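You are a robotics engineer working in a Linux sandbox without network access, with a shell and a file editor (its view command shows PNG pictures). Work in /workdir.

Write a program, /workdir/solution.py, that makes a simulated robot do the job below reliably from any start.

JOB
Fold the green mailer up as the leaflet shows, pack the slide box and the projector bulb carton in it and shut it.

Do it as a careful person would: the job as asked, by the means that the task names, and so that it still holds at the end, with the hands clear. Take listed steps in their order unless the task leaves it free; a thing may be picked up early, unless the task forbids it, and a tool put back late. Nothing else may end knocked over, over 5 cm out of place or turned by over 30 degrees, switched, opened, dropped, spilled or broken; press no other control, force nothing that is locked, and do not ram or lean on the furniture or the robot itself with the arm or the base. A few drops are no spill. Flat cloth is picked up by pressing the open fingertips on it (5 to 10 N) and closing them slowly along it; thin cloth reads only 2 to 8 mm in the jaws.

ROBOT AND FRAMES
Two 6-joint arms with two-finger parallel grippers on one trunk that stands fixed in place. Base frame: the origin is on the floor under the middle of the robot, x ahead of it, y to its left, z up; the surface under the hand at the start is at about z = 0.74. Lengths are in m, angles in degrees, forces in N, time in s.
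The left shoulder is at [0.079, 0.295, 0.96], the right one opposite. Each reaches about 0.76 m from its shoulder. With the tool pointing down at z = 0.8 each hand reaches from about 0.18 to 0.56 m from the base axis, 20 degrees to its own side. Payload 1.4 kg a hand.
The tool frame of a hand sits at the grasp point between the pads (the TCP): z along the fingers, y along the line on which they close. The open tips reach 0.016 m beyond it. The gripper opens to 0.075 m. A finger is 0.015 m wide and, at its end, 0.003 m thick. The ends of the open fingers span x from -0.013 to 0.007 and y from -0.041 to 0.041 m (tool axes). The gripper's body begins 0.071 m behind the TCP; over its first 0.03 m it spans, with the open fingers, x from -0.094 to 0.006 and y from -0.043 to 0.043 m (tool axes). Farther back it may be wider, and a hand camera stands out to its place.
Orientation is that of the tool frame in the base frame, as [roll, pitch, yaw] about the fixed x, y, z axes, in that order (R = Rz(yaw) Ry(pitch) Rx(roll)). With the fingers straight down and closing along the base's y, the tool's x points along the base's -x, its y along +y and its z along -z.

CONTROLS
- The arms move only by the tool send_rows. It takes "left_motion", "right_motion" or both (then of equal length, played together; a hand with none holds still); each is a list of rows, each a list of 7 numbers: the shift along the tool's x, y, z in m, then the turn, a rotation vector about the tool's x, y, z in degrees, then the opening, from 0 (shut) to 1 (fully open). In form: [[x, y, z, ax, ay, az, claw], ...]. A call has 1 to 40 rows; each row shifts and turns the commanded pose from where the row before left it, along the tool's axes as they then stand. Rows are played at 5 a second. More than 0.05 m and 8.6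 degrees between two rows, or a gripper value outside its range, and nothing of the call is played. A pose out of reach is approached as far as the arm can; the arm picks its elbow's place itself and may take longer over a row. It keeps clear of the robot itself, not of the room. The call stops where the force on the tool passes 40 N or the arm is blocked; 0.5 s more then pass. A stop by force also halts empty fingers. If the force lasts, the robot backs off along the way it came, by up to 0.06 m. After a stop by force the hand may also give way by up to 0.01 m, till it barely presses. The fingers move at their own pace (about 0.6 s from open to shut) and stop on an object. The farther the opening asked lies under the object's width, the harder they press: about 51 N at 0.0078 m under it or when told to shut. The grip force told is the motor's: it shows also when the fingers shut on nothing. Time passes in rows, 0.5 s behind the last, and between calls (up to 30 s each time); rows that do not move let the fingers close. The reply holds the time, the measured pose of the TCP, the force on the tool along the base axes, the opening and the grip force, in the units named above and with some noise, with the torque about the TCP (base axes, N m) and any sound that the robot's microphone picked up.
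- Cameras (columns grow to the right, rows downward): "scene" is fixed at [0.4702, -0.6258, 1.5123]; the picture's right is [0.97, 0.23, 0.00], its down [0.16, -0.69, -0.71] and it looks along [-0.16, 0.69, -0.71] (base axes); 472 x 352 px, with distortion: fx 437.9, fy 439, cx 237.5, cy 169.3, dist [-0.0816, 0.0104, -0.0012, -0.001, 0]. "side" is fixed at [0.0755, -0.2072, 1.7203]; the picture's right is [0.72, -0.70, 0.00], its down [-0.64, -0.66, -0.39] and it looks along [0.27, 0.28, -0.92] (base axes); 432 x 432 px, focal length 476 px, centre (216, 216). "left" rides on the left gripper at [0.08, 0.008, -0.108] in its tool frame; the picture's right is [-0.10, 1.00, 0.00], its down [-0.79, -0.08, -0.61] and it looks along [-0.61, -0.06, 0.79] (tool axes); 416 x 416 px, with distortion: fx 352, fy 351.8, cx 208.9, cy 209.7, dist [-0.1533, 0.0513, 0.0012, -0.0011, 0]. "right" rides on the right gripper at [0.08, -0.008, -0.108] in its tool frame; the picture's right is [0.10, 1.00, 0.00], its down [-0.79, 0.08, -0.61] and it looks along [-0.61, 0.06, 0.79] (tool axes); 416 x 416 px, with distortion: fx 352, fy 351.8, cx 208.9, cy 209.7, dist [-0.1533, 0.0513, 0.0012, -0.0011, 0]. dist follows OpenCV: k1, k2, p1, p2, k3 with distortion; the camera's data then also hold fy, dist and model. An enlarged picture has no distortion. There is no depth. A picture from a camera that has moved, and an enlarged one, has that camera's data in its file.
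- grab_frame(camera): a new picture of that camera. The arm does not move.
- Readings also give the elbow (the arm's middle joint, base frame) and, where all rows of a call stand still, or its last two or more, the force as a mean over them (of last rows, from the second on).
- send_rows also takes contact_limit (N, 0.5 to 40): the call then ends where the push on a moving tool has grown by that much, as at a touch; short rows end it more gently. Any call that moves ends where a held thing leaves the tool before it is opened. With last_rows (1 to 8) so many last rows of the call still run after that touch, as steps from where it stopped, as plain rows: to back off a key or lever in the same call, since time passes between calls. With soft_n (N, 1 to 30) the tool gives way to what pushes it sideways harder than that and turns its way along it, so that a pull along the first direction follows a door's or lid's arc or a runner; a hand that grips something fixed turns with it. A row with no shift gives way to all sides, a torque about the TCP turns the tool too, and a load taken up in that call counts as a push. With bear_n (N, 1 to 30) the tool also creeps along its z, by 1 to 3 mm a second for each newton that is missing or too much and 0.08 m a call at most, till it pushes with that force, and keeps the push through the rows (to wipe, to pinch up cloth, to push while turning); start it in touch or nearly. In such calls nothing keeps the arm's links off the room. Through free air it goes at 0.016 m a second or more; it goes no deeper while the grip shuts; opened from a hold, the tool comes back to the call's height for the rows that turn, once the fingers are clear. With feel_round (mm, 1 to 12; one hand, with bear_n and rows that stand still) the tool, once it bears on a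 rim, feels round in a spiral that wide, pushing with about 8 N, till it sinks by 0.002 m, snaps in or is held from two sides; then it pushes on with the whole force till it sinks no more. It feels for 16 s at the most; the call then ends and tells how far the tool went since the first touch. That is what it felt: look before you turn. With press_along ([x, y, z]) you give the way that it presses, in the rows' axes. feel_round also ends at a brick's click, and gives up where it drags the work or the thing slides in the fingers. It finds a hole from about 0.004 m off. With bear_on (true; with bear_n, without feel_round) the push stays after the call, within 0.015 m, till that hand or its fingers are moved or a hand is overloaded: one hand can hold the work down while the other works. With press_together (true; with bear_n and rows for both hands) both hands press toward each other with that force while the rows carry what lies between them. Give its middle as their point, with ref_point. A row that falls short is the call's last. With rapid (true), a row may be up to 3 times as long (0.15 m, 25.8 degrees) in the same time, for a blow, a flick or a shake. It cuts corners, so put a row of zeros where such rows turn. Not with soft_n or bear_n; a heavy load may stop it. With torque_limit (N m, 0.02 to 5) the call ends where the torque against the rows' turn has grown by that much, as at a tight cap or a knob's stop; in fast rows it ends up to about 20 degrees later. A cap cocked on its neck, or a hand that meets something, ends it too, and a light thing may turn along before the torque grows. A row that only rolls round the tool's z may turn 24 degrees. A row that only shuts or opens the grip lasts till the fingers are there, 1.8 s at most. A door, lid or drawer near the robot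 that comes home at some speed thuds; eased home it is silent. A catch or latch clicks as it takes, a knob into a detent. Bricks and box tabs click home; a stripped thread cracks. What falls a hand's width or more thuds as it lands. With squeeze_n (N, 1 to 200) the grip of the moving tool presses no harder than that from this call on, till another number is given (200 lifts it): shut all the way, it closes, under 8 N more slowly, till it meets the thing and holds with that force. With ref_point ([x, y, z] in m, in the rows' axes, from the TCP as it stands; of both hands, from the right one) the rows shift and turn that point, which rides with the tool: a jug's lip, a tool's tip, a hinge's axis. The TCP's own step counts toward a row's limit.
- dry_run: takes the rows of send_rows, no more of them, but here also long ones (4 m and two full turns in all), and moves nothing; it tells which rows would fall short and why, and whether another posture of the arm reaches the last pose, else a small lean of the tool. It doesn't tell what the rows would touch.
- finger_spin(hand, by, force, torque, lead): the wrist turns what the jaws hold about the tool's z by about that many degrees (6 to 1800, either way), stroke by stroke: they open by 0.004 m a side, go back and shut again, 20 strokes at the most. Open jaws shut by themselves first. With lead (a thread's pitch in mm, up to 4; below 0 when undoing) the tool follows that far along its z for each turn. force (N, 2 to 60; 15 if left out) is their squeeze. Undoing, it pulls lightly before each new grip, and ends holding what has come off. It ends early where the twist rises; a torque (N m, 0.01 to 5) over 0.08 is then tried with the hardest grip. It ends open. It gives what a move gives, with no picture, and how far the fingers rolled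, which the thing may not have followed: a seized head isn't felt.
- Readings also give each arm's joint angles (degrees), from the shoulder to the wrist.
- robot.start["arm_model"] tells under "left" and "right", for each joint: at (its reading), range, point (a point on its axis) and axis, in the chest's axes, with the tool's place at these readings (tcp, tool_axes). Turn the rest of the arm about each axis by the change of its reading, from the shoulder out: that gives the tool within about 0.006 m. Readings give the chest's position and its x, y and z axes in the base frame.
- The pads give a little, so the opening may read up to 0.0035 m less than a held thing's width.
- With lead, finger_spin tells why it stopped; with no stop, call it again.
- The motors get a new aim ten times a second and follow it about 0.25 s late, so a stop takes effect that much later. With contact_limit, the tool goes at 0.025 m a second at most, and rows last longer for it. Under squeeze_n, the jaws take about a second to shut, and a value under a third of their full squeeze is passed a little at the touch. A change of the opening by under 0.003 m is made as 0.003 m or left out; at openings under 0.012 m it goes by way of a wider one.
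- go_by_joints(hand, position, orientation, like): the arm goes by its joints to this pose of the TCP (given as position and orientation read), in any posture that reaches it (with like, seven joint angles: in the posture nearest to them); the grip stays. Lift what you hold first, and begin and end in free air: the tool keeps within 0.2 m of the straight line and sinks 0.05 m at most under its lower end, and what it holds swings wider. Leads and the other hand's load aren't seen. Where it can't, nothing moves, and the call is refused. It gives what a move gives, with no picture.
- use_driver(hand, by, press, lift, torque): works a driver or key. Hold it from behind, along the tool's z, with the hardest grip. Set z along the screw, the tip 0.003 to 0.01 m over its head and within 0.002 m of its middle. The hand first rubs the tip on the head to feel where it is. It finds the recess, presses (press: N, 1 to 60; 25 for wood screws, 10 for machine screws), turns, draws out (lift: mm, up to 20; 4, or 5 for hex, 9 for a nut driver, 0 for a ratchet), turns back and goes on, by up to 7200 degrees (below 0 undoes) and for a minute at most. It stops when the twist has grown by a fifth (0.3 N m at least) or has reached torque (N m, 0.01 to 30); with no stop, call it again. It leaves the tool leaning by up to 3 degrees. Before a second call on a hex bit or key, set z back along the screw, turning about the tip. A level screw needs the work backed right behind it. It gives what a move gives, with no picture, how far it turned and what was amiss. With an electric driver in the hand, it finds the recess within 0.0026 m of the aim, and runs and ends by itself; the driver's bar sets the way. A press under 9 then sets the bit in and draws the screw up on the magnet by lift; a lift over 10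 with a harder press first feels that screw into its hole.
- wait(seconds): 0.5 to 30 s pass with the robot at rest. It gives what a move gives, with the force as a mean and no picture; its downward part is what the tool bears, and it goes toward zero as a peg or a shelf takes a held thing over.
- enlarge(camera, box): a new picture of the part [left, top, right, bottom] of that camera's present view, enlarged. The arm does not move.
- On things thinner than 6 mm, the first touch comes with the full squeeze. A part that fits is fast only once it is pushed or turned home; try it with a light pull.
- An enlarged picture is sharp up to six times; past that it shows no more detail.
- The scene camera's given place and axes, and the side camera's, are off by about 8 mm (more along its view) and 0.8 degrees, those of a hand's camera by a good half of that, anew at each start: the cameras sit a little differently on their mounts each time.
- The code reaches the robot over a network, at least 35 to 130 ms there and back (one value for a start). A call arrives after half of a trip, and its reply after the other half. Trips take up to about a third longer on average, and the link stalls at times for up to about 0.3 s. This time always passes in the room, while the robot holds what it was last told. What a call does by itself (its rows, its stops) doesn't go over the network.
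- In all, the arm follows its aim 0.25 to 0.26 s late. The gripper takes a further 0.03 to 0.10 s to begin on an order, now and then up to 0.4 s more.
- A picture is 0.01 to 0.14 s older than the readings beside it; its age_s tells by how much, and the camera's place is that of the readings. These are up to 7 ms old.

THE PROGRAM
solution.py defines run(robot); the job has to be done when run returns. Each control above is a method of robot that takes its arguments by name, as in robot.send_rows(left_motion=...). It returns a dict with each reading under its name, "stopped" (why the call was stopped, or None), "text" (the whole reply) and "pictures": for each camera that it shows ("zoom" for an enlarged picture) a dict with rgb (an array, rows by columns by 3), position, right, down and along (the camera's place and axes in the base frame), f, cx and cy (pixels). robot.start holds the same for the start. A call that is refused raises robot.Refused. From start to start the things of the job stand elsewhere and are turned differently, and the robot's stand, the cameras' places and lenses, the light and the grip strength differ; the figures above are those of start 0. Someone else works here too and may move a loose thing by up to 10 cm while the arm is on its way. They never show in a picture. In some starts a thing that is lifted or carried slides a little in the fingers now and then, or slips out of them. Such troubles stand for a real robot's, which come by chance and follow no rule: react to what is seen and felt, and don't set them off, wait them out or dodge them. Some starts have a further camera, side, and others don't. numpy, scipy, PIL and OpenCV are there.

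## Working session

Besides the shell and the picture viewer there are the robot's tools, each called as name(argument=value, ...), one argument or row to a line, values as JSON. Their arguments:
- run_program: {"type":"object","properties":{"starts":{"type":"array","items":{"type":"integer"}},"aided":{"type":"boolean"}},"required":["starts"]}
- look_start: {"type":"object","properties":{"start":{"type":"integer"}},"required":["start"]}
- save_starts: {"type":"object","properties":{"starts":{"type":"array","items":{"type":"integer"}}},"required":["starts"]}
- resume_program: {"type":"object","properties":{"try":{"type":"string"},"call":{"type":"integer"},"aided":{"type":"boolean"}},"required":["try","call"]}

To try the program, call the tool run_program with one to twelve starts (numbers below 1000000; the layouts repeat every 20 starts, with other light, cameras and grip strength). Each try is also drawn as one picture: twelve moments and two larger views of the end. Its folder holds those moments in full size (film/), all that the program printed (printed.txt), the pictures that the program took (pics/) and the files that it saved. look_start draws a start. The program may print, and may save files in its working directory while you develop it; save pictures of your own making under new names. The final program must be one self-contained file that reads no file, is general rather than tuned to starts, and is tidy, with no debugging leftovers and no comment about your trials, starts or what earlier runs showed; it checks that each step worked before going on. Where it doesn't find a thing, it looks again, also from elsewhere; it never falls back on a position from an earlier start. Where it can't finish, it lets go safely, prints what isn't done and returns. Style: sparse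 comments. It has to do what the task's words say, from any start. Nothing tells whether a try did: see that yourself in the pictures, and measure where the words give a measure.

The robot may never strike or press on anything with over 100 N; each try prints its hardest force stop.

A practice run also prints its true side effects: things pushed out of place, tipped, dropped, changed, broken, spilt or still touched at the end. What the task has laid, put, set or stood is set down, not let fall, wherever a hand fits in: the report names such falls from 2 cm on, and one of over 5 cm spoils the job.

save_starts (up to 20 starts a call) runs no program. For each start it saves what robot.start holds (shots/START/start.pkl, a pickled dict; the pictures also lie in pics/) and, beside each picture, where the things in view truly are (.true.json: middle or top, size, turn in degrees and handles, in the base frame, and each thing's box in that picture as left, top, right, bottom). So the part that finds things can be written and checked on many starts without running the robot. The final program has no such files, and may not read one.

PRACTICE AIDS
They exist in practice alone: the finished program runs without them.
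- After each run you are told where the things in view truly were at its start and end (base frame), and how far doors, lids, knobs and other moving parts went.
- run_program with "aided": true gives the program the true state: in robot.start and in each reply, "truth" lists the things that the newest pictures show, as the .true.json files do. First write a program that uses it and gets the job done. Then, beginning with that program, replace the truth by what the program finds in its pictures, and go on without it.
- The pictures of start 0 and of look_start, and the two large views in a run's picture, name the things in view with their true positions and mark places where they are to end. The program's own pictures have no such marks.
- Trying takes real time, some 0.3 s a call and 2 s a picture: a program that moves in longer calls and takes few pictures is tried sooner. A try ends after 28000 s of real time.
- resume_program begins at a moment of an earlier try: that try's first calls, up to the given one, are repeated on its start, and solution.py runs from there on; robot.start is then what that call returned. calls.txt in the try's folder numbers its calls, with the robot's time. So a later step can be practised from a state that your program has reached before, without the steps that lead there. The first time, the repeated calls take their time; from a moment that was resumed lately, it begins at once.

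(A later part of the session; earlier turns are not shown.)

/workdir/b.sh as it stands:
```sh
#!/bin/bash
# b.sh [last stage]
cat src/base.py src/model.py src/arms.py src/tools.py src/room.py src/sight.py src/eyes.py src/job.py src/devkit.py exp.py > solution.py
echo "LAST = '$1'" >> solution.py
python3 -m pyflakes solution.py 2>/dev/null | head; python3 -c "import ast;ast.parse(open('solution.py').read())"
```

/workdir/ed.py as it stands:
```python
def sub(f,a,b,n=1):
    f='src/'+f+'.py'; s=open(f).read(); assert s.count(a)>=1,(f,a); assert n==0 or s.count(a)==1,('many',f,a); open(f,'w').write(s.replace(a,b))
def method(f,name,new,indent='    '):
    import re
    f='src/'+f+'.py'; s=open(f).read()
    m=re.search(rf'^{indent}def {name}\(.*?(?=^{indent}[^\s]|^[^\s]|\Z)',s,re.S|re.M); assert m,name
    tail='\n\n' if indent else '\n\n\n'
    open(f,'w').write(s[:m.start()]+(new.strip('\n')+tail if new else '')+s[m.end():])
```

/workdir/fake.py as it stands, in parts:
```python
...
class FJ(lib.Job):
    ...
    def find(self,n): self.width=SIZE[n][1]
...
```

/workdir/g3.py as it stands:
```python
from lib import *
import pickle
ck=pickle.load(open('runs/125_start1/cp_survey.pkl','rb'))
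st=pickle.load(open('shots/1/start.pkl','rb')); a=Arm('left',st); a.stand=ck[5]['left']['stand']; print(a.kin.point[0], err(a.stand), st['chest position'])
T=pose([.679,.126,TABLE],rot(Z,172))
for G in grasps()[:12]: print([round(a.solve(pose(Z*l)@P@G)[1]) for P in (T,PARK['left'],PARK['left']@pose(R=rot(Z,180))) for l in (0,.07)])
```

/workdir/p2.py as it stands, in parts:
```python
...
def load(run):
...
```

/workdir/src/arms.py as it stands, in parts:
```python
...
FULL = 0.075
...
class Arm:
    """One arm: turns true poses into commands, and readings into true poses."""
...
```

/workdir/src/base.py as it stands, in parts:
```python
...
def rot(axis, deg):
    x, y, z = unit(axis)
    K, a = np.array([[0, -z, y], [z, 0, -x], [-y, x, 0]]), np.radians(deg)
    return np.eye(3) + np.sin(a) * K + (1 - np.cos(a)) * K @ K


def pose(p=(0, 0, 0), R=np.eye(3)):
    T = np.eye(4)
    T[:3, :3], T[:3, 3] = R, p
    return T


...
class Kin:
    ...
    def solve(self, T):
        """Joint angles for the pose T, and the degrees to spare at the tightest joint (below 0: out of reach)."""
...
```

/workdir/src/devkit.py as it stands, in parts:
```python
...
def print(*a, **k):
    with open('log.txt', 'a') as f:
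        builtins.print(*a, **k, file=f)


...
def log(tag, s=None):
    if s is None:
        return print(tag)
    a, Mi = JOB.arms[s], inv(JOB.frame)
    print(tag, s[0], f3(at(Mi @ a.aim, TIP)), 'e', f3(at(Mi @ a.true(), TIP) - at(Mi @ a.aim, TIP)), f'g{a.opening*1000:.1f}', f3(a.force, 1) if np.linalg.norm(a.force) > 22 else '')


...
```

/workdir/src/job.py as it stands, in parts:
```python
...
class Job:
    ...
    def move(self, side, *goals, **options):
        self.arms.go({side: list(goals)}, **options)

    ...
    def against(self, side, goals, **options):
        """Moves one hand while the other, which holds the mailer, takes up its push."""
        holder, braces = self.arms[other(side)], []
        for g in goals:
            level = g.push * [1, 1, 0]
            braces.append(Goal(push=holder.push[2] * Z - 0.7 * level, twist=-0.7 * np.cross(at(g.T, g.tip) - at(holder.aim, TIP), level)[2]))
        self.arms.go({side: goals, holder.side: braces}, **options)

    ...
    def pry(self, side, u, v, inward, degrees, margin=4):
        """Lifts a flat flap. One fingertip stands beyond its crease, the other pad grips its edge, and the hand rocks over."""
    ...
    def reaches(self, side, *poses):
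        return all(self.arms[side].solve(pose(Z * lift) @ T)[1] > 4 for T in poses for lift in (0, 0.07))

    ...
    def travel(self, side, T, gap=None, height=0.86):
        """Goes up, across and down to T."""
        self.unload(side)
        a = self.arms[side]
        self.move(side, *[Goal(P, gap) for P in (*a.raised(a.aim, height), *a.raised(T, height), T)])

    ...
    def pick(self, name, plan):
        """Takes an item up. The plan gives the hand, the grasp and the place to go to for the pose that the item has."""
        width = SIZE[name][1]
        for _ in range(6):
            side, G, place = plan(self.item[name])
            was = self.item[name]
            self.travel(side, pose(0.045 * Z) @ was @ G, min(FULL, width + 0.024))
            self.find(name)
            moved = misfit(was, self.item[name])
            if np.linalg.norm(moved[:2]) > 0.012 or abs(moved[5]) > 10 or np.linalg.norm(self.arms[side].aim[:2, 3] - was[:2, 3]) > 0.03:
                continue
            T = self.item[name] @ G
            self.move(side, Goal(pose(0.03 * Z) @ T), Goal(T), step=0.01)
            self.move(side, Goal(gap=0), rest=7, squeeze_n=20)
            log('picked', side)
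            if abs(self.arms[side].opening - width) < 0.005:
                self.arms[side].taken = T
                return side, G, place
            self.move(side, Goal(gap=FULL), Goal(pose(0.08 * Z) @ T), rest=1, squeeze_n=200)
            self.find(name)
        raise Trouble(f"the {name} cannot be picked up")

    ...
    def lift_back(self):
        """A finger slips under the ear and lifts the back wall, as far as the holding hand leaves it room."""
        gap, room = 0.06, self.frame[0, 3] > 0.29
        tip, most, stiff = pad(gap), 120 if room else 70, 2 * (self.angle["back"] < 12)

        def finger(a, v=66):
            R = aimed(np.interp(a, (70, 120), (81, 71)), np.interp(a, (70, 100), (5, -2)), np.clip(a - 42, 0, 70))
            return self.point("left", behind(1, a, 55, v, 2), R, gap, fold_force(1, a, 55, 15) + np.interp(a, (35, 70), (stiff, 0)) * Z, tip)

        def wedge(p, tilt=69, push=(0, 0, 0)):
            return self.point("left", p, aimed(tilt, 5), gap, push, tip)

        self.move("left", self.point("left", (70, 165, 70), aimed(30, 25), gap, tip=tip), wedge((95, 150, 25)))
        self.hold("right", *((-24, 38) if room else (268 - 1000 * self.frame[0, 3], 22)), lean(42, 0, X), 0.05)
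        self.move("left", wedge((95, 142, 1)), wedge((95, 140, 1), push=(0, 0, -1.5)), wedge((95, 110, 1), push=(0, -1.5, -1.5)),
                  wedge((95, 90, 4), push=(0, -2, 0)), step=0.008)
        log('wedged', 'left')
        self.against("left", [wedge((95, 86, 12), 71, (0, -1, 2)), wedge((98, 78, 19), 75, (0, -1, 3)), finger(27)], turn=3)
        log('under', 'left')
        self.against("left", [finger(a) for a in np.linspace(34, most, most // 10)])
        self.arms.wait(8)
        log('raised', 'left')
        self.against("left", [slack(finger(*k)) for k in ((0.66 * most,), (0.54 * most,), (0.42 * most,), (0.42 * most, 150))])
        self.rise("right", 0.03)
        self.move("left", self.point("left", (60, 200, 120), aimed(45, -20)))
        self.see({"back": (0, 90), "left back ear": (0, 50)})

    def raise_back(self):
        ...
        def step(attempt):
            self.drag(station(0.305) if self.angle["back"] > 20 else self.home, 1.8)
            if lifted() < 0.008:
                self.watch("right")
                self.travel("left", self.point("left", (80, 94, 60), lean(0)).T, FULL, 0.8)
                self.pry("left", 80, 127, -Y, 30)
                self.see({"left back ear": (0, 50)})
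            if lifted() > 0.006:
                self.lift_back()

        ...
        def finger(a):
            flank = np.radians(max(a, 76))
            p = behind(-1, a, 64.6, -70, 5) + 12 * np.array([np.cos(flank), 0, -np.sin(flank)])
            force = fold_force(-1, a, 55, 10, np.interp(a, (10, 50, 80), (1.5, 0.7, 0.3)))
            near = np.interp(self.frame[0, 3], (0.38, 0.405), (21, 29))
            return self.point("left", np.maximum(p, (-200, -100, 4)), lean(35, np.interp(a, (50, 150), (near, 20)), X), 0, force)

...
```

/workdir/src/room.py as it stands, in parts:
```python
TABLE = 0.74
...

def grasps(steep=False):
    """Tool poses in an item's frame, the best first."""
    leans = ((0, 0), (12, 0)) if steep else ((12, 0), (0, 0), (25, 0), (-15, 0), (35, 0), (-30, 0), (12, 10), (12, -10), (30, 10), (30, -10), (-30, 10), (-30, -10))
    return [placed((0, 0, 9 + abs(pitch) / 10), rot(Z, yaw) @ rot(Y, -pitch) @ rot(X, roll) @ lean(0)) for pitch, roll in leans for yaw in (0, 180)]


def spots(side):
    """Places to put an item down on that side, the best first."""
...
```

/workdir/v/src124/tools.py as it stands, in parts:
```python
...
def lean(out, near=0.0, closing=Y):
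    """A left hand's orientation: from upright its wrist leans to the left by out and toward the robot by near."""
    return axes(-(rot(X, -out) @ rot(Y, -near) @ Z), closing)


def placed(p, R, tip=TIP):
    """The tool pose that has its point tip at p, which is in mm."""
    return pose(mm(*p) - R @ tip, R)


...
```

```bash
cd /workdir; cat > e3.py <<'EOF'
from ed import *
method('room','grasps','''
def grasps(steep=False):
    """Tool poses in an item's frame, the best first. The last ones take a far item by its near end."""
    leans = [(pitch, 0, 0) for pitch in ((0, 12) if steep else (12, 0, 25, -15, 35, -30))]
    leans += [] if steep else [(pitch, roll, 0) for pitch in (12, 30, -30) for roll in (10, -10)] + [(pitch, roll, 22) for pitch in (35, 44) for roll in (0, 10, -10)]
    return [pose(R=rot(Z, yaw)) @ placed((-end, 0, 9 + abs(pitch) / 10), rot(Y, -pitch) @ rot(X, roll) @ lean(0)) for pitch, roll, end in leans for yaw in (0, 180)]
''','')
sub('job','for lift in (0, 0.07))','for lift in (0, 0.05))')
sub('job','''            self.travel(side, pose(0.045 * Z) @ was @ G, min(FULL, width + 0.024))
            self.find(name)
''','''            self.travel(side, pose(0.045 * Z) @ was @ G, min(FULL, width + 0.024))
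            over = self.arms[side].aim
            self.find(name)
''')
sub('job','np.linalg.norm(self.arms[side].aim[:2, 3] - was[:2, 3]) > 0.03','not np.allclose(self.arms[side].aim, over)')
sub('job','''        self.move("left", wedge((95, 142, 1)), wedge((95, 140, 1), push=(0, 0, -1.5)), wedge((95, 110, 1), push=(0, -1.5, -1.5)),
                  wedge((95, 90, 4), push=(0, -2, 0)), step=0.008)
        log('wedged', 'left')
        self.against("left", [wedge((95, 86, 12), 71, (0, -1, 2)), wedge((98, 78, 19), 75, (0, -1, 3)), finger(27)], turn=3)
''','''        self.move("left", wedge((95, 142, 1)), wedge((95, 140, 1), push=(0, 0, -1.5)), wedge((95, 100, 1), push=(0, -1.5, -1.5)), step=0.008)
        self.against("left", [wedge((95, 88, 1), push=(0, -2.5, -1.5)), wedge((95, 66, 1), push=(0, -4, -1))], step=0.004, rest=3)
        log('wedged', 'left')
        self.against("left", [wedge((96, 66, 10), 72, (0, -2, 2)), finger(27)], turn=3)
''')
sub('job','self.pry("left", 80, 127, -Y, 30)','self.pry("left", 80, 127, -Y, 25)')
EOF
python3 e3.py; python3 g3.py | tail -1; python3 - <<'EOF'
from lib import *
st=pickle.load(open('shots/1/start.pkl','rb')); a=Arm('left',st)
T=pose([.679,.126,TABLE],rot(Z,172))
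print([round(min(a.solve(pose(Z*l)@T@G)[1] for l in (0,.05))) for G in grasps()])
EOF
python3 fake.py; ./b.sh
```

```text
[-540, -545, -62, -62, -71, -77]
[-219, -181, -120, -283, -332, -78, -53, -413, -418, -6, -54, -537, -209, -195, -231, -173, -363, -55, -385, -34, -57, -547, -50, -525, -467, 27, -455, 12, -476, 32, -545, 56, -532, 54, -552, 57]
2430
0.27 raise_back 357 spare 7 lean 0 plate 27
0.27 front_wall 173 spare 4 lean 0 plate 8
0.27 right_wall 285 spare 2 lean 6 plate 63
0.27 left_wall 243 spare 2 lean 1 plate 63
0.27 lid_flaps 342 spare 2 lean 3 plate 75
2267
0.305 raise_back 194 spare 7 lean 0 plate 62
0.305 front_wall 173 spare 4 lean 0 plate 8
0.305 right_wall 285 spare 2 lean 6 plate 63
0.305 left_wall 243 spare 2 lean 1 plate 63
0.305 lid_flaps 342 spare 2 lean 3 plate 75
[(0, 'survey'), (1, 'square'), (2, 'raise_back'), (3, 'back_wall'), (4, 'front_wall'), (5, 'ears'), (6, 'right_wall'), (7, 'left_wall'), (8, 'pack'), (9, 'lid_flaps'), (10, 'close')]
```

run_program(
  starts=[0,1,6,11,16,19],
  aided=true,
)

```text
start 0: the program ran to its end; ended at 743 s after 494 calls; force stops 0; side effects: none; picture: runs/126_start0/film.png
truly, at the start (base frame, m): green mailer middle [0.27, 0.08, 0.741], turned -87.0 degrees; slide box middle [0.387, 0.28, 0.749], turned 113.0 degrees; green mailer inside top [0.274, 0.08, 0.743], turned -87.0 degrees; projector bulb carton middle [0.422, -0.182, 0.749], turned -169.0 degrees; cartridge fuse middle [0.271, -0.48, 0.761], turned -90.0 degrees; cartridge fuse middle [0.319, -0.48, 0.761], turned -90.0 degrees; main plug middle [0.39, -0.48, 0.772], turned -90.0 degrees; fuse parts board middle [0.3, -0.48, 0.752], turned -90.0 degrees; green mailer left back ear middle [0.348,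 0.186, 0.741], turned to 0.0 degrees (shut 90.0, open 0.0); green mailer left wall top middle [0.264, 0.231, 0.741], turned to -0.0 degrees (shut 90.0, open 0.0); green mailer left outer wall middle [0.265, 0.196, 0.741], turned to -0.0 degrees (shut 90.0, open 0.0); green mailer left inner wall middle [0.262, 0.266, 0.741], turned to -0.0 degrees (shut 90.0, open 0.0); green mailer left lid wing middle [0.432, 0.183, 0.741], turned to 0.0 degrees (shut 90.0, open 0.0); green mailer back wall middle [0.354, 0.083, 0.741], turned to -0.0 degrees (shut 90.0, open 0.0); green mailer left front ear middle [0.183, 0.179, 0.741], turned to -0.0 degrees (shut 90.0, open 0.0); green mailer lid middle [0.437, 0.087, 0.741], turned to -0.0 degrees (shut 90.0, open 0.0)
truly, at the end (base frame, m): green mailer middle [0.396, -0.001, 0.741], turned -92.0 degrees; slide box middle [0.466, 0.3, 0.749], turned -180.0 degrees; green mailer inside top [0.4, -0.002, 0.743], turned -92.0 degrees; projector bulb carton middle [0.45, -0.271, 0.749], turned -180.0 degrees; cartridge fuse middle [0.271, -0.48, 0.761], turned -90.0 degrees; cartridge fuse middle [0.319, -0.48, 0.761], turned -90.0 degrees; knurled panel nut middle [0.21, -0.451, 0.755], turned -90.0 degrees; main plug middle [0.39, -0.48, 0.772], turned -90.0 degrees; fuse parts board middle [0.3, -0.48, 0.752], turned -90.0 degrees; scrap tray middle [0.4, 0.515, 0.754], turned -90.0 degrees; worn impeller middle [0.22, 0.56, 0.753], turned -90.0 degrees; steel wing nut middle [0.294, 0.696, 0.917], turned -90.0 degrees; green mailer left inner wall middle [0.4, 0.148, 0.821], turned to 1.3 degrees (shut 90.0, open 0.0); pump strainer middle [0.325, 0.75, 0.904], turned -90.0 degrees; pump housing middle [0.334, 0.742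, 0.869], turned -90.0 degrees; steel wing nut middle [0.387, 0.75, 0.917], turned -90.0 degrees
truly, parts that move: green mailer left back ear turns from 90 (shut) to 0 (open) degrees: 0 at the start, -15.7 to 172 on the way, 97.3 at the end; green mailer left wall top turns from 90 (shut) to 0 (open) degrees: -0 at the start, -0.5 to 9.2 on the way, 1.2 at the end; green mailer left outer wall turns from 90 (shut) to 0 (open) degrees: -0 at the start, -0.1 to 91 on the way, 49.6 at the end; green mailer left inner wall turns from 90 (shut) to 0 (open) degrees: -0 at the start, -5 to 7.4 on the way, 1.3 at the end; green mailer left lid wing turns from 90 (shut) to 0 (open) degrees: 0 at the start, -1.4 to 90 on the way, 57.7 at the end; green mailer back wall turns from 90 (shut) to 0 (open) degrees: -0 at the start, -0 to 97.6 on the way, 89 at the end; green mailer left front ear turns from 90 (shut) to 0 (open) degrees: -0 at the start, -20.5 to 172 on the way, 97.6 at the end; green mailer lid turns from 90 (shut) to 0 (open) degrees: -0 at the start, -8.1 to 0.1 on the way, -0.6 at the end

start 1: the program ran to its end; ended at 660 s after 431 calls; force stops 0; side effects: none; picture: runs/126_start1/film.png
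truly, at the start (base frame, m): green mailer middle [0.289, -0.032, 0.741], turned -78.0 degrees; slide box middle [0.599, 0.169, 0.749], turned 170.0 degrees; green mailer inside top [0.293, -0.032, 0.743], turned -78.0 degrees; projector bulb carton middle [0.365, -0.361, 0.749], turned 165.0 degrees; steel wing nut middle [0.344, 0.596, 0.917], turned -90.0 degrees; pump strainer middle [0.375, 0.65, 0.904], turned -90.0 degrees; pump housing middle [0.384, 0.642, 0.869], turned -90.0 degrees; pump gasket middle [0.375, 0.65, 0.841], turned -90.0 degrees; pump motor middle [0.375, 0.65, 0.828], turned -90.0 degrees; worn impeller middle [0.27, 0.46, 0.753], turned -90.0 degrees; scrap tray middle [0.45, 0.415, 0.754], turned -90.0 degrees; green mailer right inner wall middle [0.328, -0.215, 0.741], turned to -0.0 degrees (shut 90.0, open 0.0); green mailer right wall top middle [0.32, -0.181, 0.741], turned to -0.0 degrees (shut 90.0, open 0.0); green mailer right outer wall middle [0.313, -0.146, 0.741], turned to -0.0 degrees (shut 90.0, open 0.0); green mailer right back ear middle [0.391, -0.116, 0.741], turned to 0.0 degrees (shut 90.0, open 0.0); green mailer right front ear middle [0.23, -0.15, 0.741], turned to -0.0 degrees (shut 90.0, open 0.0)
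truly, at the end (base frame, m): green mailer middle [0.403, -0.002, 0.741], turned -92.0 degrees; slide box middle [0.456, 0.304, 0.749], turned 180.0 degrees; green mailer inside top [0.407, -0.002, 0.743], turned -92.0 degrees; projector bulb carton middle [0.447, -0.266, 0.749], turned -179.0 degrees; worn impeller middle [0.27, 0.46, 0.753], turned -90.0 degrees; cartridge fuse middle [0.321, -0.58, 0.761], turned -90.0 degrees; cartridge fuse middle [0.369, -0.58, 0.761], turned -90.0 degrees; scrap tray middle [0.45, 0.415, 0.754], turned -90.0 degrees; fuse parts board middle [0.35, -0.58, 0.752], turned -90.0 degrees; main plug middle [0.44, -0.58, 0.772], turned -90.0 degrees; pump motor middle [0.375, 0.65, 0.828], turned -90.0 degrees; green mailer left inner wall middle [0.408, 0.149, 0.821], turned to 1.1 degrees (shut 90.0, open 0.0); green mailer left wall top middle [0.407, 0.127, 0.793], turned to 1.1 degrees (shut 90.0, open 0.0); green mailer right lid wing middle [0.454, -0.099, 0.856], turned to 0.1 degrees (shut 90.0, open 0.0); green mailer right wall top middle [0.4, -0.082, 0.807], turned to 90.1 degrees (shut 90.0, open 0.0); green mailer left lid wing middle [0.442, 0.085, 0.857], turned to 48.7 degrees (shut 90.0, open 0.0)
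truly, parts that move: green mailer right inner wall turns from 90 (shut) to 0 (open) degrees: -0 at the start, -0 to 110.4 on the way, 89.2 at the end; green mailer right wall top turns from 90 (shut) to 0 (open) degrees: -0 at the start, -1.1 to 91.2 on the way, 90.1 at the end; green mailer right outer wall turns from 90 (shut) to 0 (open) degrees: -0 at the start, -0.8 to 90.6 on the way, 89.6 at the end; green mailer right back ear turns from 90 (shut) to 0 (open) degrees: 0 at the start, -14.1 to 172 on the way, 89.4 at the end; green mailer right front ear turns from 90 (shut) to 0 (open) degrees: -0 at the start, -21.7 to 172 on the way, 89.5 at the end; green mailer left inner wall turns from 90 (shut) to 0 (open) degrees: -0 at the start, -5.1 to 8.3 on the way, 1.1 at the end; green mailer back wall turns from 90 (shut) to 0 (open) degrees: -0 at the start, -0 to 97.4 on the way, 88.7 at the end; green mailer lid turns from 90 (shut) to 0 (open) degrees: -0 at the start, -6.2 to 0.3 on the way, -0.7 at the end

start 6: the program ran to its end; ended at 729 s after 497 calls; force stops 0; side effects: none; picture: runs/126_start6/film.png
truly, at the start (base frame, m): green mailer middle [0.283, 0.184, 0.741], turned -124.0 degrees; slide box middle [0.484, 0.311, 0.749], turned 95.0 degrees; green mailer inside top [0.287, 0.181, 0.743], turned -124.0 degrees; projector bulb carton middle [0.302, -0.078, 0.749], turned -52.0 degrees; green mailer right back ear middle [0.295, 0.053, 0.741], turned to 0.0 degrees (shut 90.0, open 0.0); green mailer right wall top middle [0.199, 0.058, 0.741], turned to -0.0 degrees (shut 90.0, open 0.0); green mailer right inner wall middle [0.179, 0.029, 0.741], turned to -0.0 degrees (shut 90.0, open 0.0); green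 mailer right outer wall middle [0.219, 0.087, 0.741], turned to -0.0 degrees (shut 90.0, open 0.0); green mailer right lid wing middle [0.368, 0.012, 0.741], turned to 0.0 degrees (shut 90.0, open 0.0); green mailer back wall middle [0.353, 0.137, 0.741], turned to -0.0 degrees (shut 90.0, open 0.0); green mailer left front ear middle [0.272, 0.315, 0.741], turned to -0.0 degrees (shut 90.0, open 0.0); green mailer lid middle [0.422, 0.091, 0.741], turned to -0.0 degrees (shut 90.0, open 0.0); green mailer left inner wall middle [0.387, 0.339, 0.741], turned to -0.0 degrees (shut 90.0, open 0.0); green mailer left wall top middle [0.368, 0.31, 0.741], turned to -0.0 degrees (shut 90.0, open 0.0); green mailer right front ear middle [0.158, 0.144, 0.741], turned to -0.0 degrees (shut 90.0, open 0.0); green mailer left outer wall middle [0.348, 0.28, 0.741], turned to -0.0 degrees (shut 90.0, open 0.0)
truly, at the end (base frame, m): green mailer middle [0.407, -0.003, 0.741], turned -93.0 degrees; slide box middle [0.484, 0.311, 0.749], turned 95.0 degrees; green mailer inside top [0.411, -0.003, 0.743], turned -93.0 degrees; projector bulb carton middle [0.459, -0.275, 0.749], turned 0.0 degrees; cartridge fuse middle [0.271, -0.38, 0.761], turned -90.0 degrees; cartridge fuse middle [0.319, -0.38, 0.761], turned -90.0 degrees; main plug middle [0.39, -0.38, 0.772], turned -90.0 degrees; knurled panel nut middle [0.21, -0.409, 0.755], turned -90.0 degrees; fuse parts board middle [0.3, -0.38, 0.752], turned -90.0 degrees; knurled panel nut middle [0.21, -0.351, 0.755], turned -90.0 degrees; panel cover middle [0.208, -0.63, 0.751], turned -90.0 degrees; fuse panel middle [0.375, -0.63, 0.763], turned -90.0 degrees; green mailer left inner wall middle [0.415, 0.147, 0.821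], turned to 1.2 degrees (shut 90.0, open 0.0); green mailer left wall top middle [0.414, 0.125, 0.794], turned to 1.2 degrees (shut 90.0, open 0.0); green mailer right lid wing middle [0.457, -0.101, 0.856], turned to 0.0 degrees (shut 90.0, open 0.0); fuse panel leaflet middle [0.589, -0.63, 0.873], turned -90.0 degrees
truly, parts that move: green mailer right back ear turns from 90 (shut) to 0 (open) degrees: 0 at the start, -15.4 to 172 on the way, 89.4 at the end; green mailer right wall top turns from 90 (shut) to 0 (open) degrees: -0 at the start, -0.7 to 91.4 on the way, 86.5 at the end; green mailer right inner wall turns from 90 (shut) to 0 (open) degrees: -0 at the start, -0 to 110.2 on the way, 92.8 at the end; green mailer right outer wall turns from 90 (shut) to 0 (open) degrees: -0 at the start, -1.6 to 90.9 on the way, 89.6 at the end; green mailer right lid wing turns from 90 (shut) to 0 (open) degrees: 0 at the start, 0 to 0.1 on the way, 0 at the end; green mailer back wall turns from 90 (shut) to 0 (open) degrees: -0 at the start, -0 to 97.5 on the way, 88.8 at the end; green mailer left front ear turns from 90 (shut) to 0 (open) degrees: -0 at the start, -10.5 to 172 on the way, 97 at the end; green mailer lid turns from 90 (shut) to 0 (open) degrees: -0 at the start, -6.4 to 0.1 on the way, -0.5 at the end

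start 11: the program ran to its end; ended at 844 s after 598 calls; force stops 0; side effects: none; picture: runs/126_start11/film.png
truly, at the start (base frame, m): green mailer middle [0.34, -0.076, 0.741], turned -68.0 degrees; slide box middle [0.517, 0.194, 0.749], turned 38.0 degrees; green mailer inside top [0.344, -0.074, 0.743], turned -68.0 degrees; projector bulb carton middle [0.588, -0.203, 0.749], turned -11.0 degrees; steel wing nut middle [0.394, 0.646, 0.917], turned -90.0 degrees; knurled panel nut middle [0.31, -0.559, 0.755], turned -90.0 degrees; knurled panel nut middle [0.31, -0.501, 0.755], turned -90.0 degrees; cartridge fuse middle [0.371, -0.53, 0.761], turned -90.0 degrees; worn impeller middle [0.32, 0.51, 0.753], turned -90.0 degrees; cartridge fuse middle [0.419, -0.53, 0.761], turned -90.0 degrees; pump strainer middle [0.425, 0.7, 0.904], turned -90.0 degrees; pump housing middle [0.434, 0.692, 0.869], turned -90.0 degrees; fuse parts board middle [0.4, -0.53, 0.752], turned -90.0 degrees; pump gasket middle [0.425, 0.7, 0.841], turned -90.0 degrees; steel wing nut middle [0.487, 0.7, 0.917], turned -90.0 degrees; scrap tray middle [0.5, 0.465, 0.754], turned -90.0 degrees
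truly, at the end (base frame, m): green mailer middle [0.386, 0.001, 0.741], turned -91.0 degrees; slide box middle [0.382, 0.002, 0.752], turned -91.0 degrees; green mailer inside top [0.39, 0.001, 0.743], turned -91.0 degrees; projector bulb carton middle [0.387, -0.001, 0.771], turned 89.0 degrees; knurled panel nut middle [0.31, -0.501, 0.755], turned -90.0 degrees; worn impeller middle [0.32, 0.51, 0.753], turned -90.0 degrees; cartridge fuse middle [0.371, -0.53, 0.761], turned -90.0 degrees; steel wing nut middle [0.394, 0.646, 0.917], turned -90.0 degrees; knurled panel nut middle [0.31, -0.559, 0.755], turned -90.0 degrees; cartridge fuse middle [0.419, -0.53, 0.761], turned -90.0 degrees; fuse parts board middle [0.4, -0.53, 0.752], turned -90.0 degrees; main plug middle [0.49, -0.53, 0.772], turned -90.0 degrees; scrap tray middle [0.5, 0.465, 0.754], turned -90.0 degrees; pump strainer middle [0.425, 0.7, 0.904], turned -90.0 degrees; pump housing middle [0.434, 0.692, 0.869], turned -90.0 degrees; pump gasket middle [0.425, 0.7, 0.841], turned -90.0 degrees
truly, parts that move: green mailer right inner wall turns from 90 (shut) to 0 (open) degrees: -0 at the start, -0 to 109.9 on the way, 99.6 at the end; green mailer right front ear turns from 90 (shut) to 0 (open) degrees: -0 at the start, -19 to 168.7 on the way, 89.5 at the end; green mailer back wall turns from 90 (shut) to 0 (open) degrees: -0 at the start, -0 to 97.5 on the way, 89.8 at the end; green mailer left back ear turns from 90 (shut) to 0 (open) degrees: 0 at the start, -14.6 to 172 on the way, 89.4 at the end; green mailer lid turns from 90 (shut) to 0 (open) degrees: -0 at the start, -5.7 to 0.8 on the way, 0.5 at the end; green mailer right back ear turns from 90 (shut) to 0 (open) degrees: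 0 at the start, -14 to 172 on the way, 89.5 at the end; green mailer left outer wall turns from 90 (shut) to 0 (open) degrees: -0 at the start, -0.2 to 90.5 on the way, 89.6 at the end; green mailer right outer wall turns from 90 (shut) to 0 (open) degrees: -0 at the start, -1.1 to 90.5 on the way, 89.7 at the end

start 16: the program ran to its end; ended at 646 s after 448 calls; force stops 0; side effects: none; picture: runs/126_start16/film.png
truly, at the start (base frame, m): green mailer middle [0.414, -0.036, 0.741], turned -57.0 degrees; slide box middle [0.598, 0.247, 0.749], turned -161.0 degrees; green mailer inside top [0.417, -0.034, 0.743], turned -57.0 degrees; projector bulb carton middle [0.622, -0.124, 0.749], turned -128.0 degrees; green mailer front wall middle [0.344, -0.082, 0.741], turned to 0.0 degrees (shut 90.0, open 0.0); green mailer right front ear middle [0.401, -0.168, 0.741], turned to -0.0 degrees (shut 90.0, open 0.0); green mailer left front ear middle [0.288, 0.004, 0.741], turned to -0.0 degrees (shut 90.0, open 0.0); green mailer right outer wall middle [0.477, -0.133, 0.741], turned to -0.0 degrees (shut 90.0, open 0.0); steel wing nut middle [0.444, 0.646, 0.917], turned -90.0 degrees; green mailer left outer wall middle [0.35, 0.06, 0.741], turned to -0.0 degrees (shut 90.0, open 0.0); green mailer right wall top middle [0.497, -0.163, 0.741], turned to -0.0 degrees (shut 90.0, open 0.0); worn impeller middle [0.37, 0.51, 0.753], turned -90.0 degrees; green mailer right inner wall middle [0.516, -0.193, 0.741], turned to -0.0 degrees (shut 90.0, open 0.0); green mailer left wall top middle [0.33, 0.09, 0.741], turned to -0.0 degrees (shut 90.0, open 0.0); green mailer back wall middle [0.484, 0.01, 0.741], turned to -0.0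 degrees (shut 90.0, open 0.0); green mailer right back ear middle [0.539, -0.077, 0.741], turned to 0.0 degrees (shut 90.0, open 0.0)
truly, at the end (base frame, m): green mailer middle [0.365, 0.029, 0.741], turned -132.0 degrees; slide box middle [0.368, 0.025, 0.752], turned 50.0 degrees; green mailer inside top [0.368, 0.026, 0.743], turned -132.0 degrees; projector bulb carton middle [0.442, -0.269, 0.749], turned -179.0 degrees; cartridge fuse middle [0.421, -0.53, 0.761], turned -90.0 degrees; steel wing nut middle [0.444, 0.646, 0.917], turned -90.0 degrees; cartridge fuse middle [0.469, -0.53, 0.761], turned -90.0 degrees; fuse parts board middle [0.45, -0.53, 0.752], turned -90.0 degrees; pump strainer middle [0.475, 0.7, 0.904], turned -90.0 degrees; scrap tray middle [0.55, 0.465, 0.754], turned -90.0 degrees; pump housing middle [0.484, 0.692, 0.869], turned -90.0 degrees; pump gasket middle [0.475, 0.7, 0.841], turned -90.0 degrees; green mailer right lid wing middle [0.338, -0.075, 0.856], turned to 1.5 degrees (shut 90.0, open 0.0); steel wing nut middle [0.537, 0.7, 0.917], turned -90.0 degrees; pump motor middle [0.475, 0.7, 0.828], turned -90.0 degrees; green mailer left wall top middle [0.418, 0.089, 0.806], turned to 90.6 degrees (shut 90.0, open 0.0)
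truly, parts that move: green mailer front wall turns from 90 (shut) to 0 (open) degrees: 0 at the start, -2 to 141.3 on the way, 89.4 at the end; green mailer right front ear turns from 90 (shut) to 0 (open) degrees: -0 at the start, -9.9 to 172 on the way, 89.5 at the end; green mailer left front ear turns from 90 (shut) to 0 (open) degrees: -0 at the start, -9.9 to 172 on the way, 89.4 at the end; green mailer right outer wall turns from 90 (shut) to 0 (open) degrees: -0 at the start, -1 to 90.9 on the way, 89.6 at the end; green mailer left outer wall turns from 90 (shut) to 0 (open) degrees: -0 at the start, -0.1 to 90.5 on the way, 89.6 at the end; green mailer right wall top turns from 90 (shut) to 0 (open) degrees: -0 at the start, -1.2 to 93.8 on the way, 92.7 at the end; green mailer right inner wall turns from 90 (shut) to 0 (open) degrees: -0 at the start, -0 to 110 on the way, 86.7 at the end; green mailer left wall top turns from 90 (shut) to 0 (open) degrees: -0 at the start, -0 to 99 on the way, 90.6 at the end

start 19: the program ran to its end; ended at 759 s after 476 calls; force stops 1, the hardest at 40 N; side effects: none; picture: runs/126_start19/film.png
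truly, at the start (base frame, m): green mailer middle [0.247, -0.025, 0.741], turned -65.0 degrees; slide box middle [0.377, 0.215, 0.749], turned -173.0 degrees; green mailer inside top [0.251, -0.024, 0.743], turned -65.0 degrees; projector bulb carton middle [0.482, -0.277, 0.749], turned -90.0 degrees; cartridge fuse middle [0.319, -0.53, 0.761], turned -90.0 degrees; main plug middle [0.39, -0.53, 0.772], turned -90.0 degrees; cartridge fuse middle [0.271, -0.53, 0.761], turned -90.0 degrees; fuse parts board middle [0.3, -0.53, 0.752], turned -90.0 degrees; green mailer left back ear middle [0.279, 0.103, 0.741], turned to 0.0 degrees (shut 90.0, open 0.0); green mailer left lid wing middle [0.358, 0.131, 0.741], turned to 0.0 degrees (shut 90.0, open 0.0); knurled panel nut middle [0.21, -0.559, 0.755], turned -90.0 degrees; knurled panel nut middle [0.21, -0.501, 0.755], turned -90.0 degrees; green mailer back wall middle [0.324, 0.01, 0.741], turned to -0.0 degrees (shut 90.0, open 0.0); green mailer lid middle [0.398, 0.045, 0.741], turned to -0.0 degrees (shut 90.0, open 0.0); green mailer left outer wall middle [0.199, 0.08, 0.741], turned to -0.0 degrees (shut 90.0, open 0.0); green mailer left wall top middle [0.184, 0.113, 0.741], turned to -0.0 degrees (shut 90.0, open 0.0)
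truly, at the end (base frame, m): green mailer middle [0.41, 0.005, 0.741], turned -92.0 degrees; slide box middle [0.469, 0.295, 0.749], turned -180.0 degrees; green mailer inside top [0.414, 0.005, 0.743], turned -92.0 degrees; projector bulb carton middle [0.457, -0.273, 0.749], turned -1.0 degrees; cartridge fuse middle [0.271, -0.53, 0.761], turned -90.0 degrees; cartridge fuse middle [0.319, -0.53, 0.761], turned -90.0 degrees; knurled panel nut middle [0.21, -0.501, 0.755], turned -90.0 degrees; steel wing nut middle [0.294, 0.646, 0.917], turned -90.0 degrees; main plug middle [0.39, -0.53, 0.772], turned -90.0 degrees; fuse parts board middle [0.3, -0.53, 0.752], turned -90.0 degrees; worn impeller middle [0.22, 0.51, 0.753], turned -90.0 degrees; scrap tray middle [0.4, 0.465, 0.754], turned -90.0 degrees; knurled panel nut middle [0.21, -0.559, 0.755], turned -90.0 degrees; pump strainer middle [0.325, 0.7, 0.904], turned -90.0 degrees; pump housing middle [0.334, 0.692, 0.869], turned -90.0 degrees; pump gasket middle [0.325, 0.7, 0.841], turned -90.0 degrees
truly, parts that move: green mailer left back ear turns from 90 (shut) to 0 (open) degrees: 0 at the start, -15.3 to 170.3 on the way, 96.1 at the end; green mailer left lid wing turns from 90 (shut) to 0 (open) degrees: 0 at the start, -1.5 to 86.1 on the way, 48.9 at the end; green mailer back wall turns from 90 (shut) to 0 (open) degrees: -0 at the start, -0 to 98.7 on the way, 88.8 at the end; green mailer lid turns from 90 (shut) to 0 (open) degrees: -0 at the start, -9.2 to 0.1 on the way, -1.1 at the end; green mailer left outer wall turns from 90 (shut) to 0 (open) degrees: -0 at the start, -0.1 to 90.8 on the way, 49 at the end; green mailer left wall top turns from 90 (shut) to 0 (open) degrees: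 -0 at the start, -0.7 to 9.2 on the way, 1.4 at the end; green mailer right inner wall turns from 90 (shut) to 0 (open) degrees: -0 at the start, -0 to 110.2 on the way, 92.1 at the end; green mailer right wall top turns from 90 (shut) to 0 (open) degrees: -0 at the start, -0.8 to 89.8 on the way, 87.2 at the end
```

```bash
cd /workdir; for s in 6; do echo "### $s"; awk 'p{print} $1=="=="&&$2=="square"{p=1}' runs/126_start$s/log.txt | grep -v '^lag' | cut -c1-150 | head -130; done
```

```text
### 6
pry1 l [80 91 2] e [1 3 -2] g66.1 
pry2 l [80 88 17] e [1 1 -6] g46.5 
 @123 step [266 -10] 0   Lbaea=14
wedged l [96 55 29] e [2 6 0] g58.9 
under l [102 61 53] e [-3 4 -11] g59.3 
raised l [59 61 77] e [4 2 -10] g59.3 
 @139 lift_back [269 -9] -1   ba=35 Lbaea=16
 @153 slide [315 3] -1   ba=32?
 @165 slide [306 -0] -0   
wedged l [96 55 29] e [-4 -3 0] g60.0 
under l [102 61 53] e [-4 -1 0] g60.0 
raised l [-2 64 58] e [17 4 1] g60.6 
 @181 lift_back [304 4] 2   ba=50 Lbaea=16 Lwi=-0/10
== raise_back 182 t=251
pinched l [68 105 30] e [-1 0 -1] g2.1 
 @190 over_back [332 2] -3   ba=60 Lbaea=16/9
over 146 l [28 105 25] e [3 -0 1] g2.3 
 @197 over_back [334 4] -3   ba=142? Lbaea=-0/-14 Rbaea=0/-13
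 @206 over_back [333 2] -3   ba=83 Lbaea=0 Rbaea=0/-4
== back_wall 207 t=298
 @219 slide [412 -1] 0   ba=78?
 @232 slide [398 0] -0   
pry1 l [-81 66 2] e [-3 -5 -2] g64.4 
pry2 l [-76 66 19] e [-3 -1 -3] g60.8 
 @241 pry_front [397 2] -0   fr=10 ba=72 Lwi=0?
pry1 l [-80 66 2] e [-3 -3 -2] g62.5 [-2 1 22]
pry2 l [-75 66 19] e [-3 0 -3] g59.9 
 @250 pry_front [396 2] 0   fr=18
fold l [-6 -70 26] e [-19 4 -2] g0.0 
 @261 over_front [399 0] 0   fr=84
== front_wall 263 t=391
 @274 step [399 3] 0   
ear l [47 49 19] e [4 2 2] g0.0 
 @282 ear [398 3] -0   ba=63 Lbaea=97 Lwi=0/10
ear l [-47 49 19] e [-3 1 -3] g0.0 
 @291 ear [399 3] -0   fr=67 Lfrea=95 Lwi=0?
 @302 step [399 1] -0   Lwi=0/10 Rbaea=-0?
ear r [47 -49 19] e [3 -1 -1] g0.0 
 @311 ear [399 2] -0   ba=63 Lwi=0? Rbaea=97
ear r [-47 -49 19] e [-3 -0 -3] g0.0 
 @320 ear [399 1] -0   fr=68 Rfrea=99/97
== ears 322 t=492
pinched l [-68 48 41] e [0 0 -2] g2.7 
 @329 pinch_front [398 1] -1   fr=87
 @337 prop_back [397 3] -1   ba=85
 @345 raise_flap [397 4] -0   Lwi=0/10 Rou=5 Rto=5 Rin=5
 @350 raise_flap [398 6] -0   Lwi=0? Rou=91 Rto=75 Rin=12
 @358 sweep_in [398 7] -0   fr=85 Lwi=0/10 Rto=85
in l [-10 -26 40] e [2 0 -1] g0.0 
in l [-10 -45 18] e [-1 -1 -1] g0.0 
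in l [-10 -64 11] e [-1 5 -3] g0.0 
in l [-10 -72 11] e [3 1 1] g0.0 
in l [-10 -72 11] e [1 -2 1] g0.0 
in l [-10 -72 11] e [0 -2 1] g0.0 
in l [-10 -72 5] e [0 -3 0] g0.0 
in l [-10 -72 5] e [2 -4 1] g0.0 
 @369 clamp [400 10] 1   Lwi=0? Rfrea=99/89 Rbaea=97/89 Rto=81/77 Rin=95/104
 @375 prop_back [398 10] 0   ba=91
seat 6 1 r [-12 -78 69] e [0 3 0] g3.2 
 @381 seat [399 9] 0   fr=88 Rto=81 Rin=95/99
 @387 latch [399 9] 0   Lwi=0/10
 @395 latch [399 9] 0   Rou=90 Rto=86 Rin=93
== right_wall 396 t=581
pinched r [-54 -48 44] e [1 0 -3] g2.9 
 @403 pinch_front [401 10] 0   
 @411 raise_flap [400 8] 0   Lwi=0? Lou=5 Lto=5 Lin=5
 @417 raise_flap [406 -14] -3   ba=86? Lfrea=95/109 Lbaea=97/104 Lwi=0/78 Lou=91 Lto=0/-3 Lin=12/-4
Drawing back, as the left flap has not come up.
 @427 locate [396 6] -0   ba=89? Lfrea=95? Lbaea=97? Lwi=0/48 Lou=40? Lto=0 Lin=17/1
pinched r [-52 -48 44] e [0 0 -2] g2.9 
 @433 pinch_front [399 9] -0   Lwi=0? Lou=40/46 Lin=17?
 @441 raise_flap [397 8] -0   Lou=36/46 Lin=17/1
 @447 raise_flap [400 -11] -2   Lfrea=95/103 Lbaea=97/103 Lwi=0/77 Lou=91 Lto=0/-3 Lin=17/-4
Drawing back, as the left flap has not come up.
 @457 locate [400 3] -2   fr=90? Lfrea=95? Lbaea=97? Lwi=0/48 Lou=39? Lto=1 Lin=23/1
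pinched r [-52 -48 44] e [1 -1 -3] g2.9 
 @463 pinch_front [402 6] -2   Lwi=0? Lou=39/49 Lin=23?
 @471 raise_flap [402 5] -2   Lou=36/49 Lin=23/1
 @477 raise_flap [405 -15] -4   Lfrea=95/106 Lbaea=97/106 Lwi=0/86 Lou=91 Lto=0/6 Lin=23/-5
Drawing back, as the left flap has not come up.
 @487 locate [401 -2] -3   Lfrea=95? Lbaea=97? Lwi=0? Lou=39? Lto=0 Lin=25/1
TROUBLE the crease 'left outer' does not stay folded
```

```bash
cd /workdir; for s in 0 1 11 16 19; do echo "### $s"; awk 'p{print} $1=="=="&&$2=="square"{p=1} $2=="back_wall"{exit}' runs/126_start$s/log.txt | grep -v '^lag\|pry1\|slide' | cut -c1-150 | head -130; done; grep -h -A1 'raised' runs/124_start*/log.txt | grep -v '^--'
```

```text
### 0
pry2 l [80 88 17] e [1 -0 -5] g43.7 
 @133 step [284 1] 0   Lbaea=13
wedged l [96 55 29] e [4 6 1] g58.5 
under l [102 61 53] e [-0 3 -11] g59.3 
raised l [59 61 77] e [5 2 -9] g58.9 
 @149 lift_back [287 3] -1   ba=36 Lbaea=17
wedged l [96 55 29] e [-0 -2 1] g60.0 
under l [102 61 53] e [-1 -0 4] g60.0 
raised l [-2 64 58] e [17 2 3] g60.4 
 @178 lift_back [306 2] 2   ba=50 Lbaea=17 Lwi=-0/10
== raise_back 179 t=259
pinched l [67 105 30] e [-0 -3 -1] g2.3 
 @187 over_back [336 5] -3   ba=60 Lbaea=17/9
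over 146 l [28 105 25] e [1 -3 1] g2.3 
 @194 over_back [338 5] -3   ba=141? Lbaea=-0/-15 Rbaea=0/-13
 @203 over_back [337 6] -3   ba=83 Lbaea=-0 Rbaea=0
== back_wall 204 t=307
### 1
pry2 l [80 88 17] e [-1 5 -3] g46.6 
 @117 step [309 4] -1   Lbaea=14
wedged l [96 55 29] e [5 6 2] g61.0 
under l [102 61 53] e [2 3 -11] g61.5 
raised l [-2 64 58] e [16 8 -3] g59.1 
 @133 lift_back [307 9] 2   ba=50 Lbaea=18 Lwi=0/9
== raise_back 134 t=191
pinched l [67 105 31] e [-1 -1 -2] g2.0 
 @141 over_back [335 0] -3   ba=61 Lbaea=18/9
over 146 l [28 105 25] e [3 1 1] g2.1 
 @147 over_back [338 0] -3   ba=141? Lbaea=-0/-14 Rbaea=0/-11
 @155 over_back [334 1] -3   ba=84 Lbaea=0 Rbaea=0
== back_wall 156 t=237
### 11
pry2 l [80 88 17] e [1 -4 -5] g44.6 
 @133 step [305 1] -0   Lbaea=13
wedged l [96 55 29] e [3 6 1] g60.5 
under l [102 61 53] e [-0 3 -11] g61.0 
raised l [-2 64 58] e [12 9 -3] g58.9 
 @149 lift_back [299 6] 5   ba=46 Lbaea=18 Lwi=0/7
== raise_back 150 t=204
pinched l [69 105 30] e [-2 0 -2] g2.1 
 @158 over_back [334 2] -3   ba=60 Lbaea=18/10
over 146 l [28 105 25] e [3 1 -0] g2.3 
 @165 over_back [335 2] -3   ba=141? Lbaea=-0/-14 Rbaea=0/-11
 @174 over_back [334 3] -3   ba=83 Lbaea=0 Rbaea=-0
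== back_wall 175 t=251
### 16
pry2 l [80 88 17] e [2 -0 -4] g44.2 
 @130 step [302 -1] 0   Lbaea=14
wedged l [96 55 29] e [6 7 1] g60.1 
under l [102 61 53] e [2 4 -11] g60.6 
raised l [-2 64 58] e [18 8 -3] g60.8 
 @146 lift_back [301 4] 2   ba=49 Lbaea=18 Lwi=0/7
== raise_back 147 t=204
pinched l [67 105 31] e [-0 -0 -2] g2.1 
 @155 over_back [333 0] -3   ba=61 Lbaea=18/9
over 146 l [28 105 25] e [2 1 -0] g2.1 
 @161 over_back [334 -0] -3   ba=142? Lbaea=-0/-15 Rbaea=-0/-12
 @169 over_back [332 1] -2   ba=83 Lbaea=0 Rbaea=-0
== back_wall 170 t=251
### 19
pry2 l [80 88 17] e [3 -4 -6] g44.1 
 @121 step [272 8] -1   Lbaea=15
wedged l [96 55 29] e [4 6 -0] g58.9 
under l [102 61 53] e [-0 4 -12] g59.3 
raised l [59 61 77] e [6 2 -9] g59.3 
 @136 lift_back [274 11] -2   ba=35 Lbaea=17
wedged l [96 55 29] e [-2 -2 -0] g59.7 
under l [102 61 53] e [-2 -1 0] g59.7 
raised l [-2 64 58] e [17 2 3] g60.5 
 @164 lift_back [311 0] 2   ba=51 Lbaea=17 Lwi=-0/8
== raise_back 165 t=259
pinched l [67 105 30] e [1 -0 -2] g2.0 
 @173 over_back [332 2] -3   ba=60 Lbaea=17/9
over 146 l [28 105 25] e [2 -1 1] g2.3 
 @180 over_back [333 3] -3   ba=141? Lbaea=-0/-15 Rbaea=0/-12
 @188 over_back [332 2] -3   ba=83 Lbaea=0 Rbaea=0
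== back_wall 189 t=307
raised l [-2 64 58] e [11 5 3] g59.7 
 @157 lift_back [305 4] 3   ba=52
== raised 340 t=534
 @349 sweep_in [401 4] -0 E[1 2 0]  Rto=87
== raised_left 411 t=616
 @420 sweep_in [402 3] -1   Lto=86 Lin=11 Rto=90/80 Rin=90/99
raised l [-2 64 58] e [-33 4 -10] g58.6 
 @149 lift_back [316 -0] -7   ba=0
raised l [-2 64 58] e [13 6 5] g60.9 
 @179 lift_back [310 6] -3   ba=53
== raised 352 t=564
 @361 sweep_in [404 9] 1 E[1 2 1]  Rto=87
== raised_left 424 t=647
 @433 sweep_in [409 9] 2   Lto=87 Lin=9
raised l [-2 64 58] e [12 5 3] g59.4 
 @138 lift_back [304 5] 4   ba=53 Lbaea=5 Lwi=-6
== raised 309 t=459
 @318 sweep_in [402 4] 1   Lfrea=105/97 Rto=86
== raised_left 381 t=538
 @389 sweep_in [406 7] 0 E[1 -2 -0]  Lto=87 Lin=10
raised l [59 61 77] e [10 3 -4] g61.2 
 @141 lift_back [271 12] -1 E[-2 0 0]  ba=27 tu=3? Lbaea=4
raised l [-2 64 58] e [11 3 4] g60.1 
 @167 lift_back [307 0] 4   ba=53
== raised 339 t=552
 @348 sweep_in [402 7] -0 E[-0 3 1]  fr=86 Rto=85
== raised_left 407 t=636
 @414 sweep_in [406 5] -1   Lto=84
raised l [-2 64 58] e [14 4 2] g59.8 
 @151 lift_back [304 3] 2   ba=53
== raised 320 t=513
 @329 sweep_in [404 4] -0 E[0 2 0]  Rto=90
== raised_left 378 t=579
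 @385 sweep_in [406 -1] -1 E[1 -2 1]  Lto=85
raised l [-2 64 58] e [-32 5 -11] g58.9 
 @146 lift_back [319 -4] -9   ba=0
raised l [-2 64 58] e [12 5 4] g59.5 
~1  @176 lift_back [316 1] -6   ba=52 tu=2?
== raised 344 t=555
 @351 sweep_in [403 3] -1 E[1 2 -0]  fr=86 Lwi=-3/0 Rto=84
== raised_left 410 t=634
 @419 sweep_in [408 4] -0   Lto=85
raised l [59 61 77] e [5 4 -11] g59.9 
 @184 lift_back [274 1] -1   ba=0
raised l [59 61 77] e [1 3 -5] g61.4 
  rescan
```

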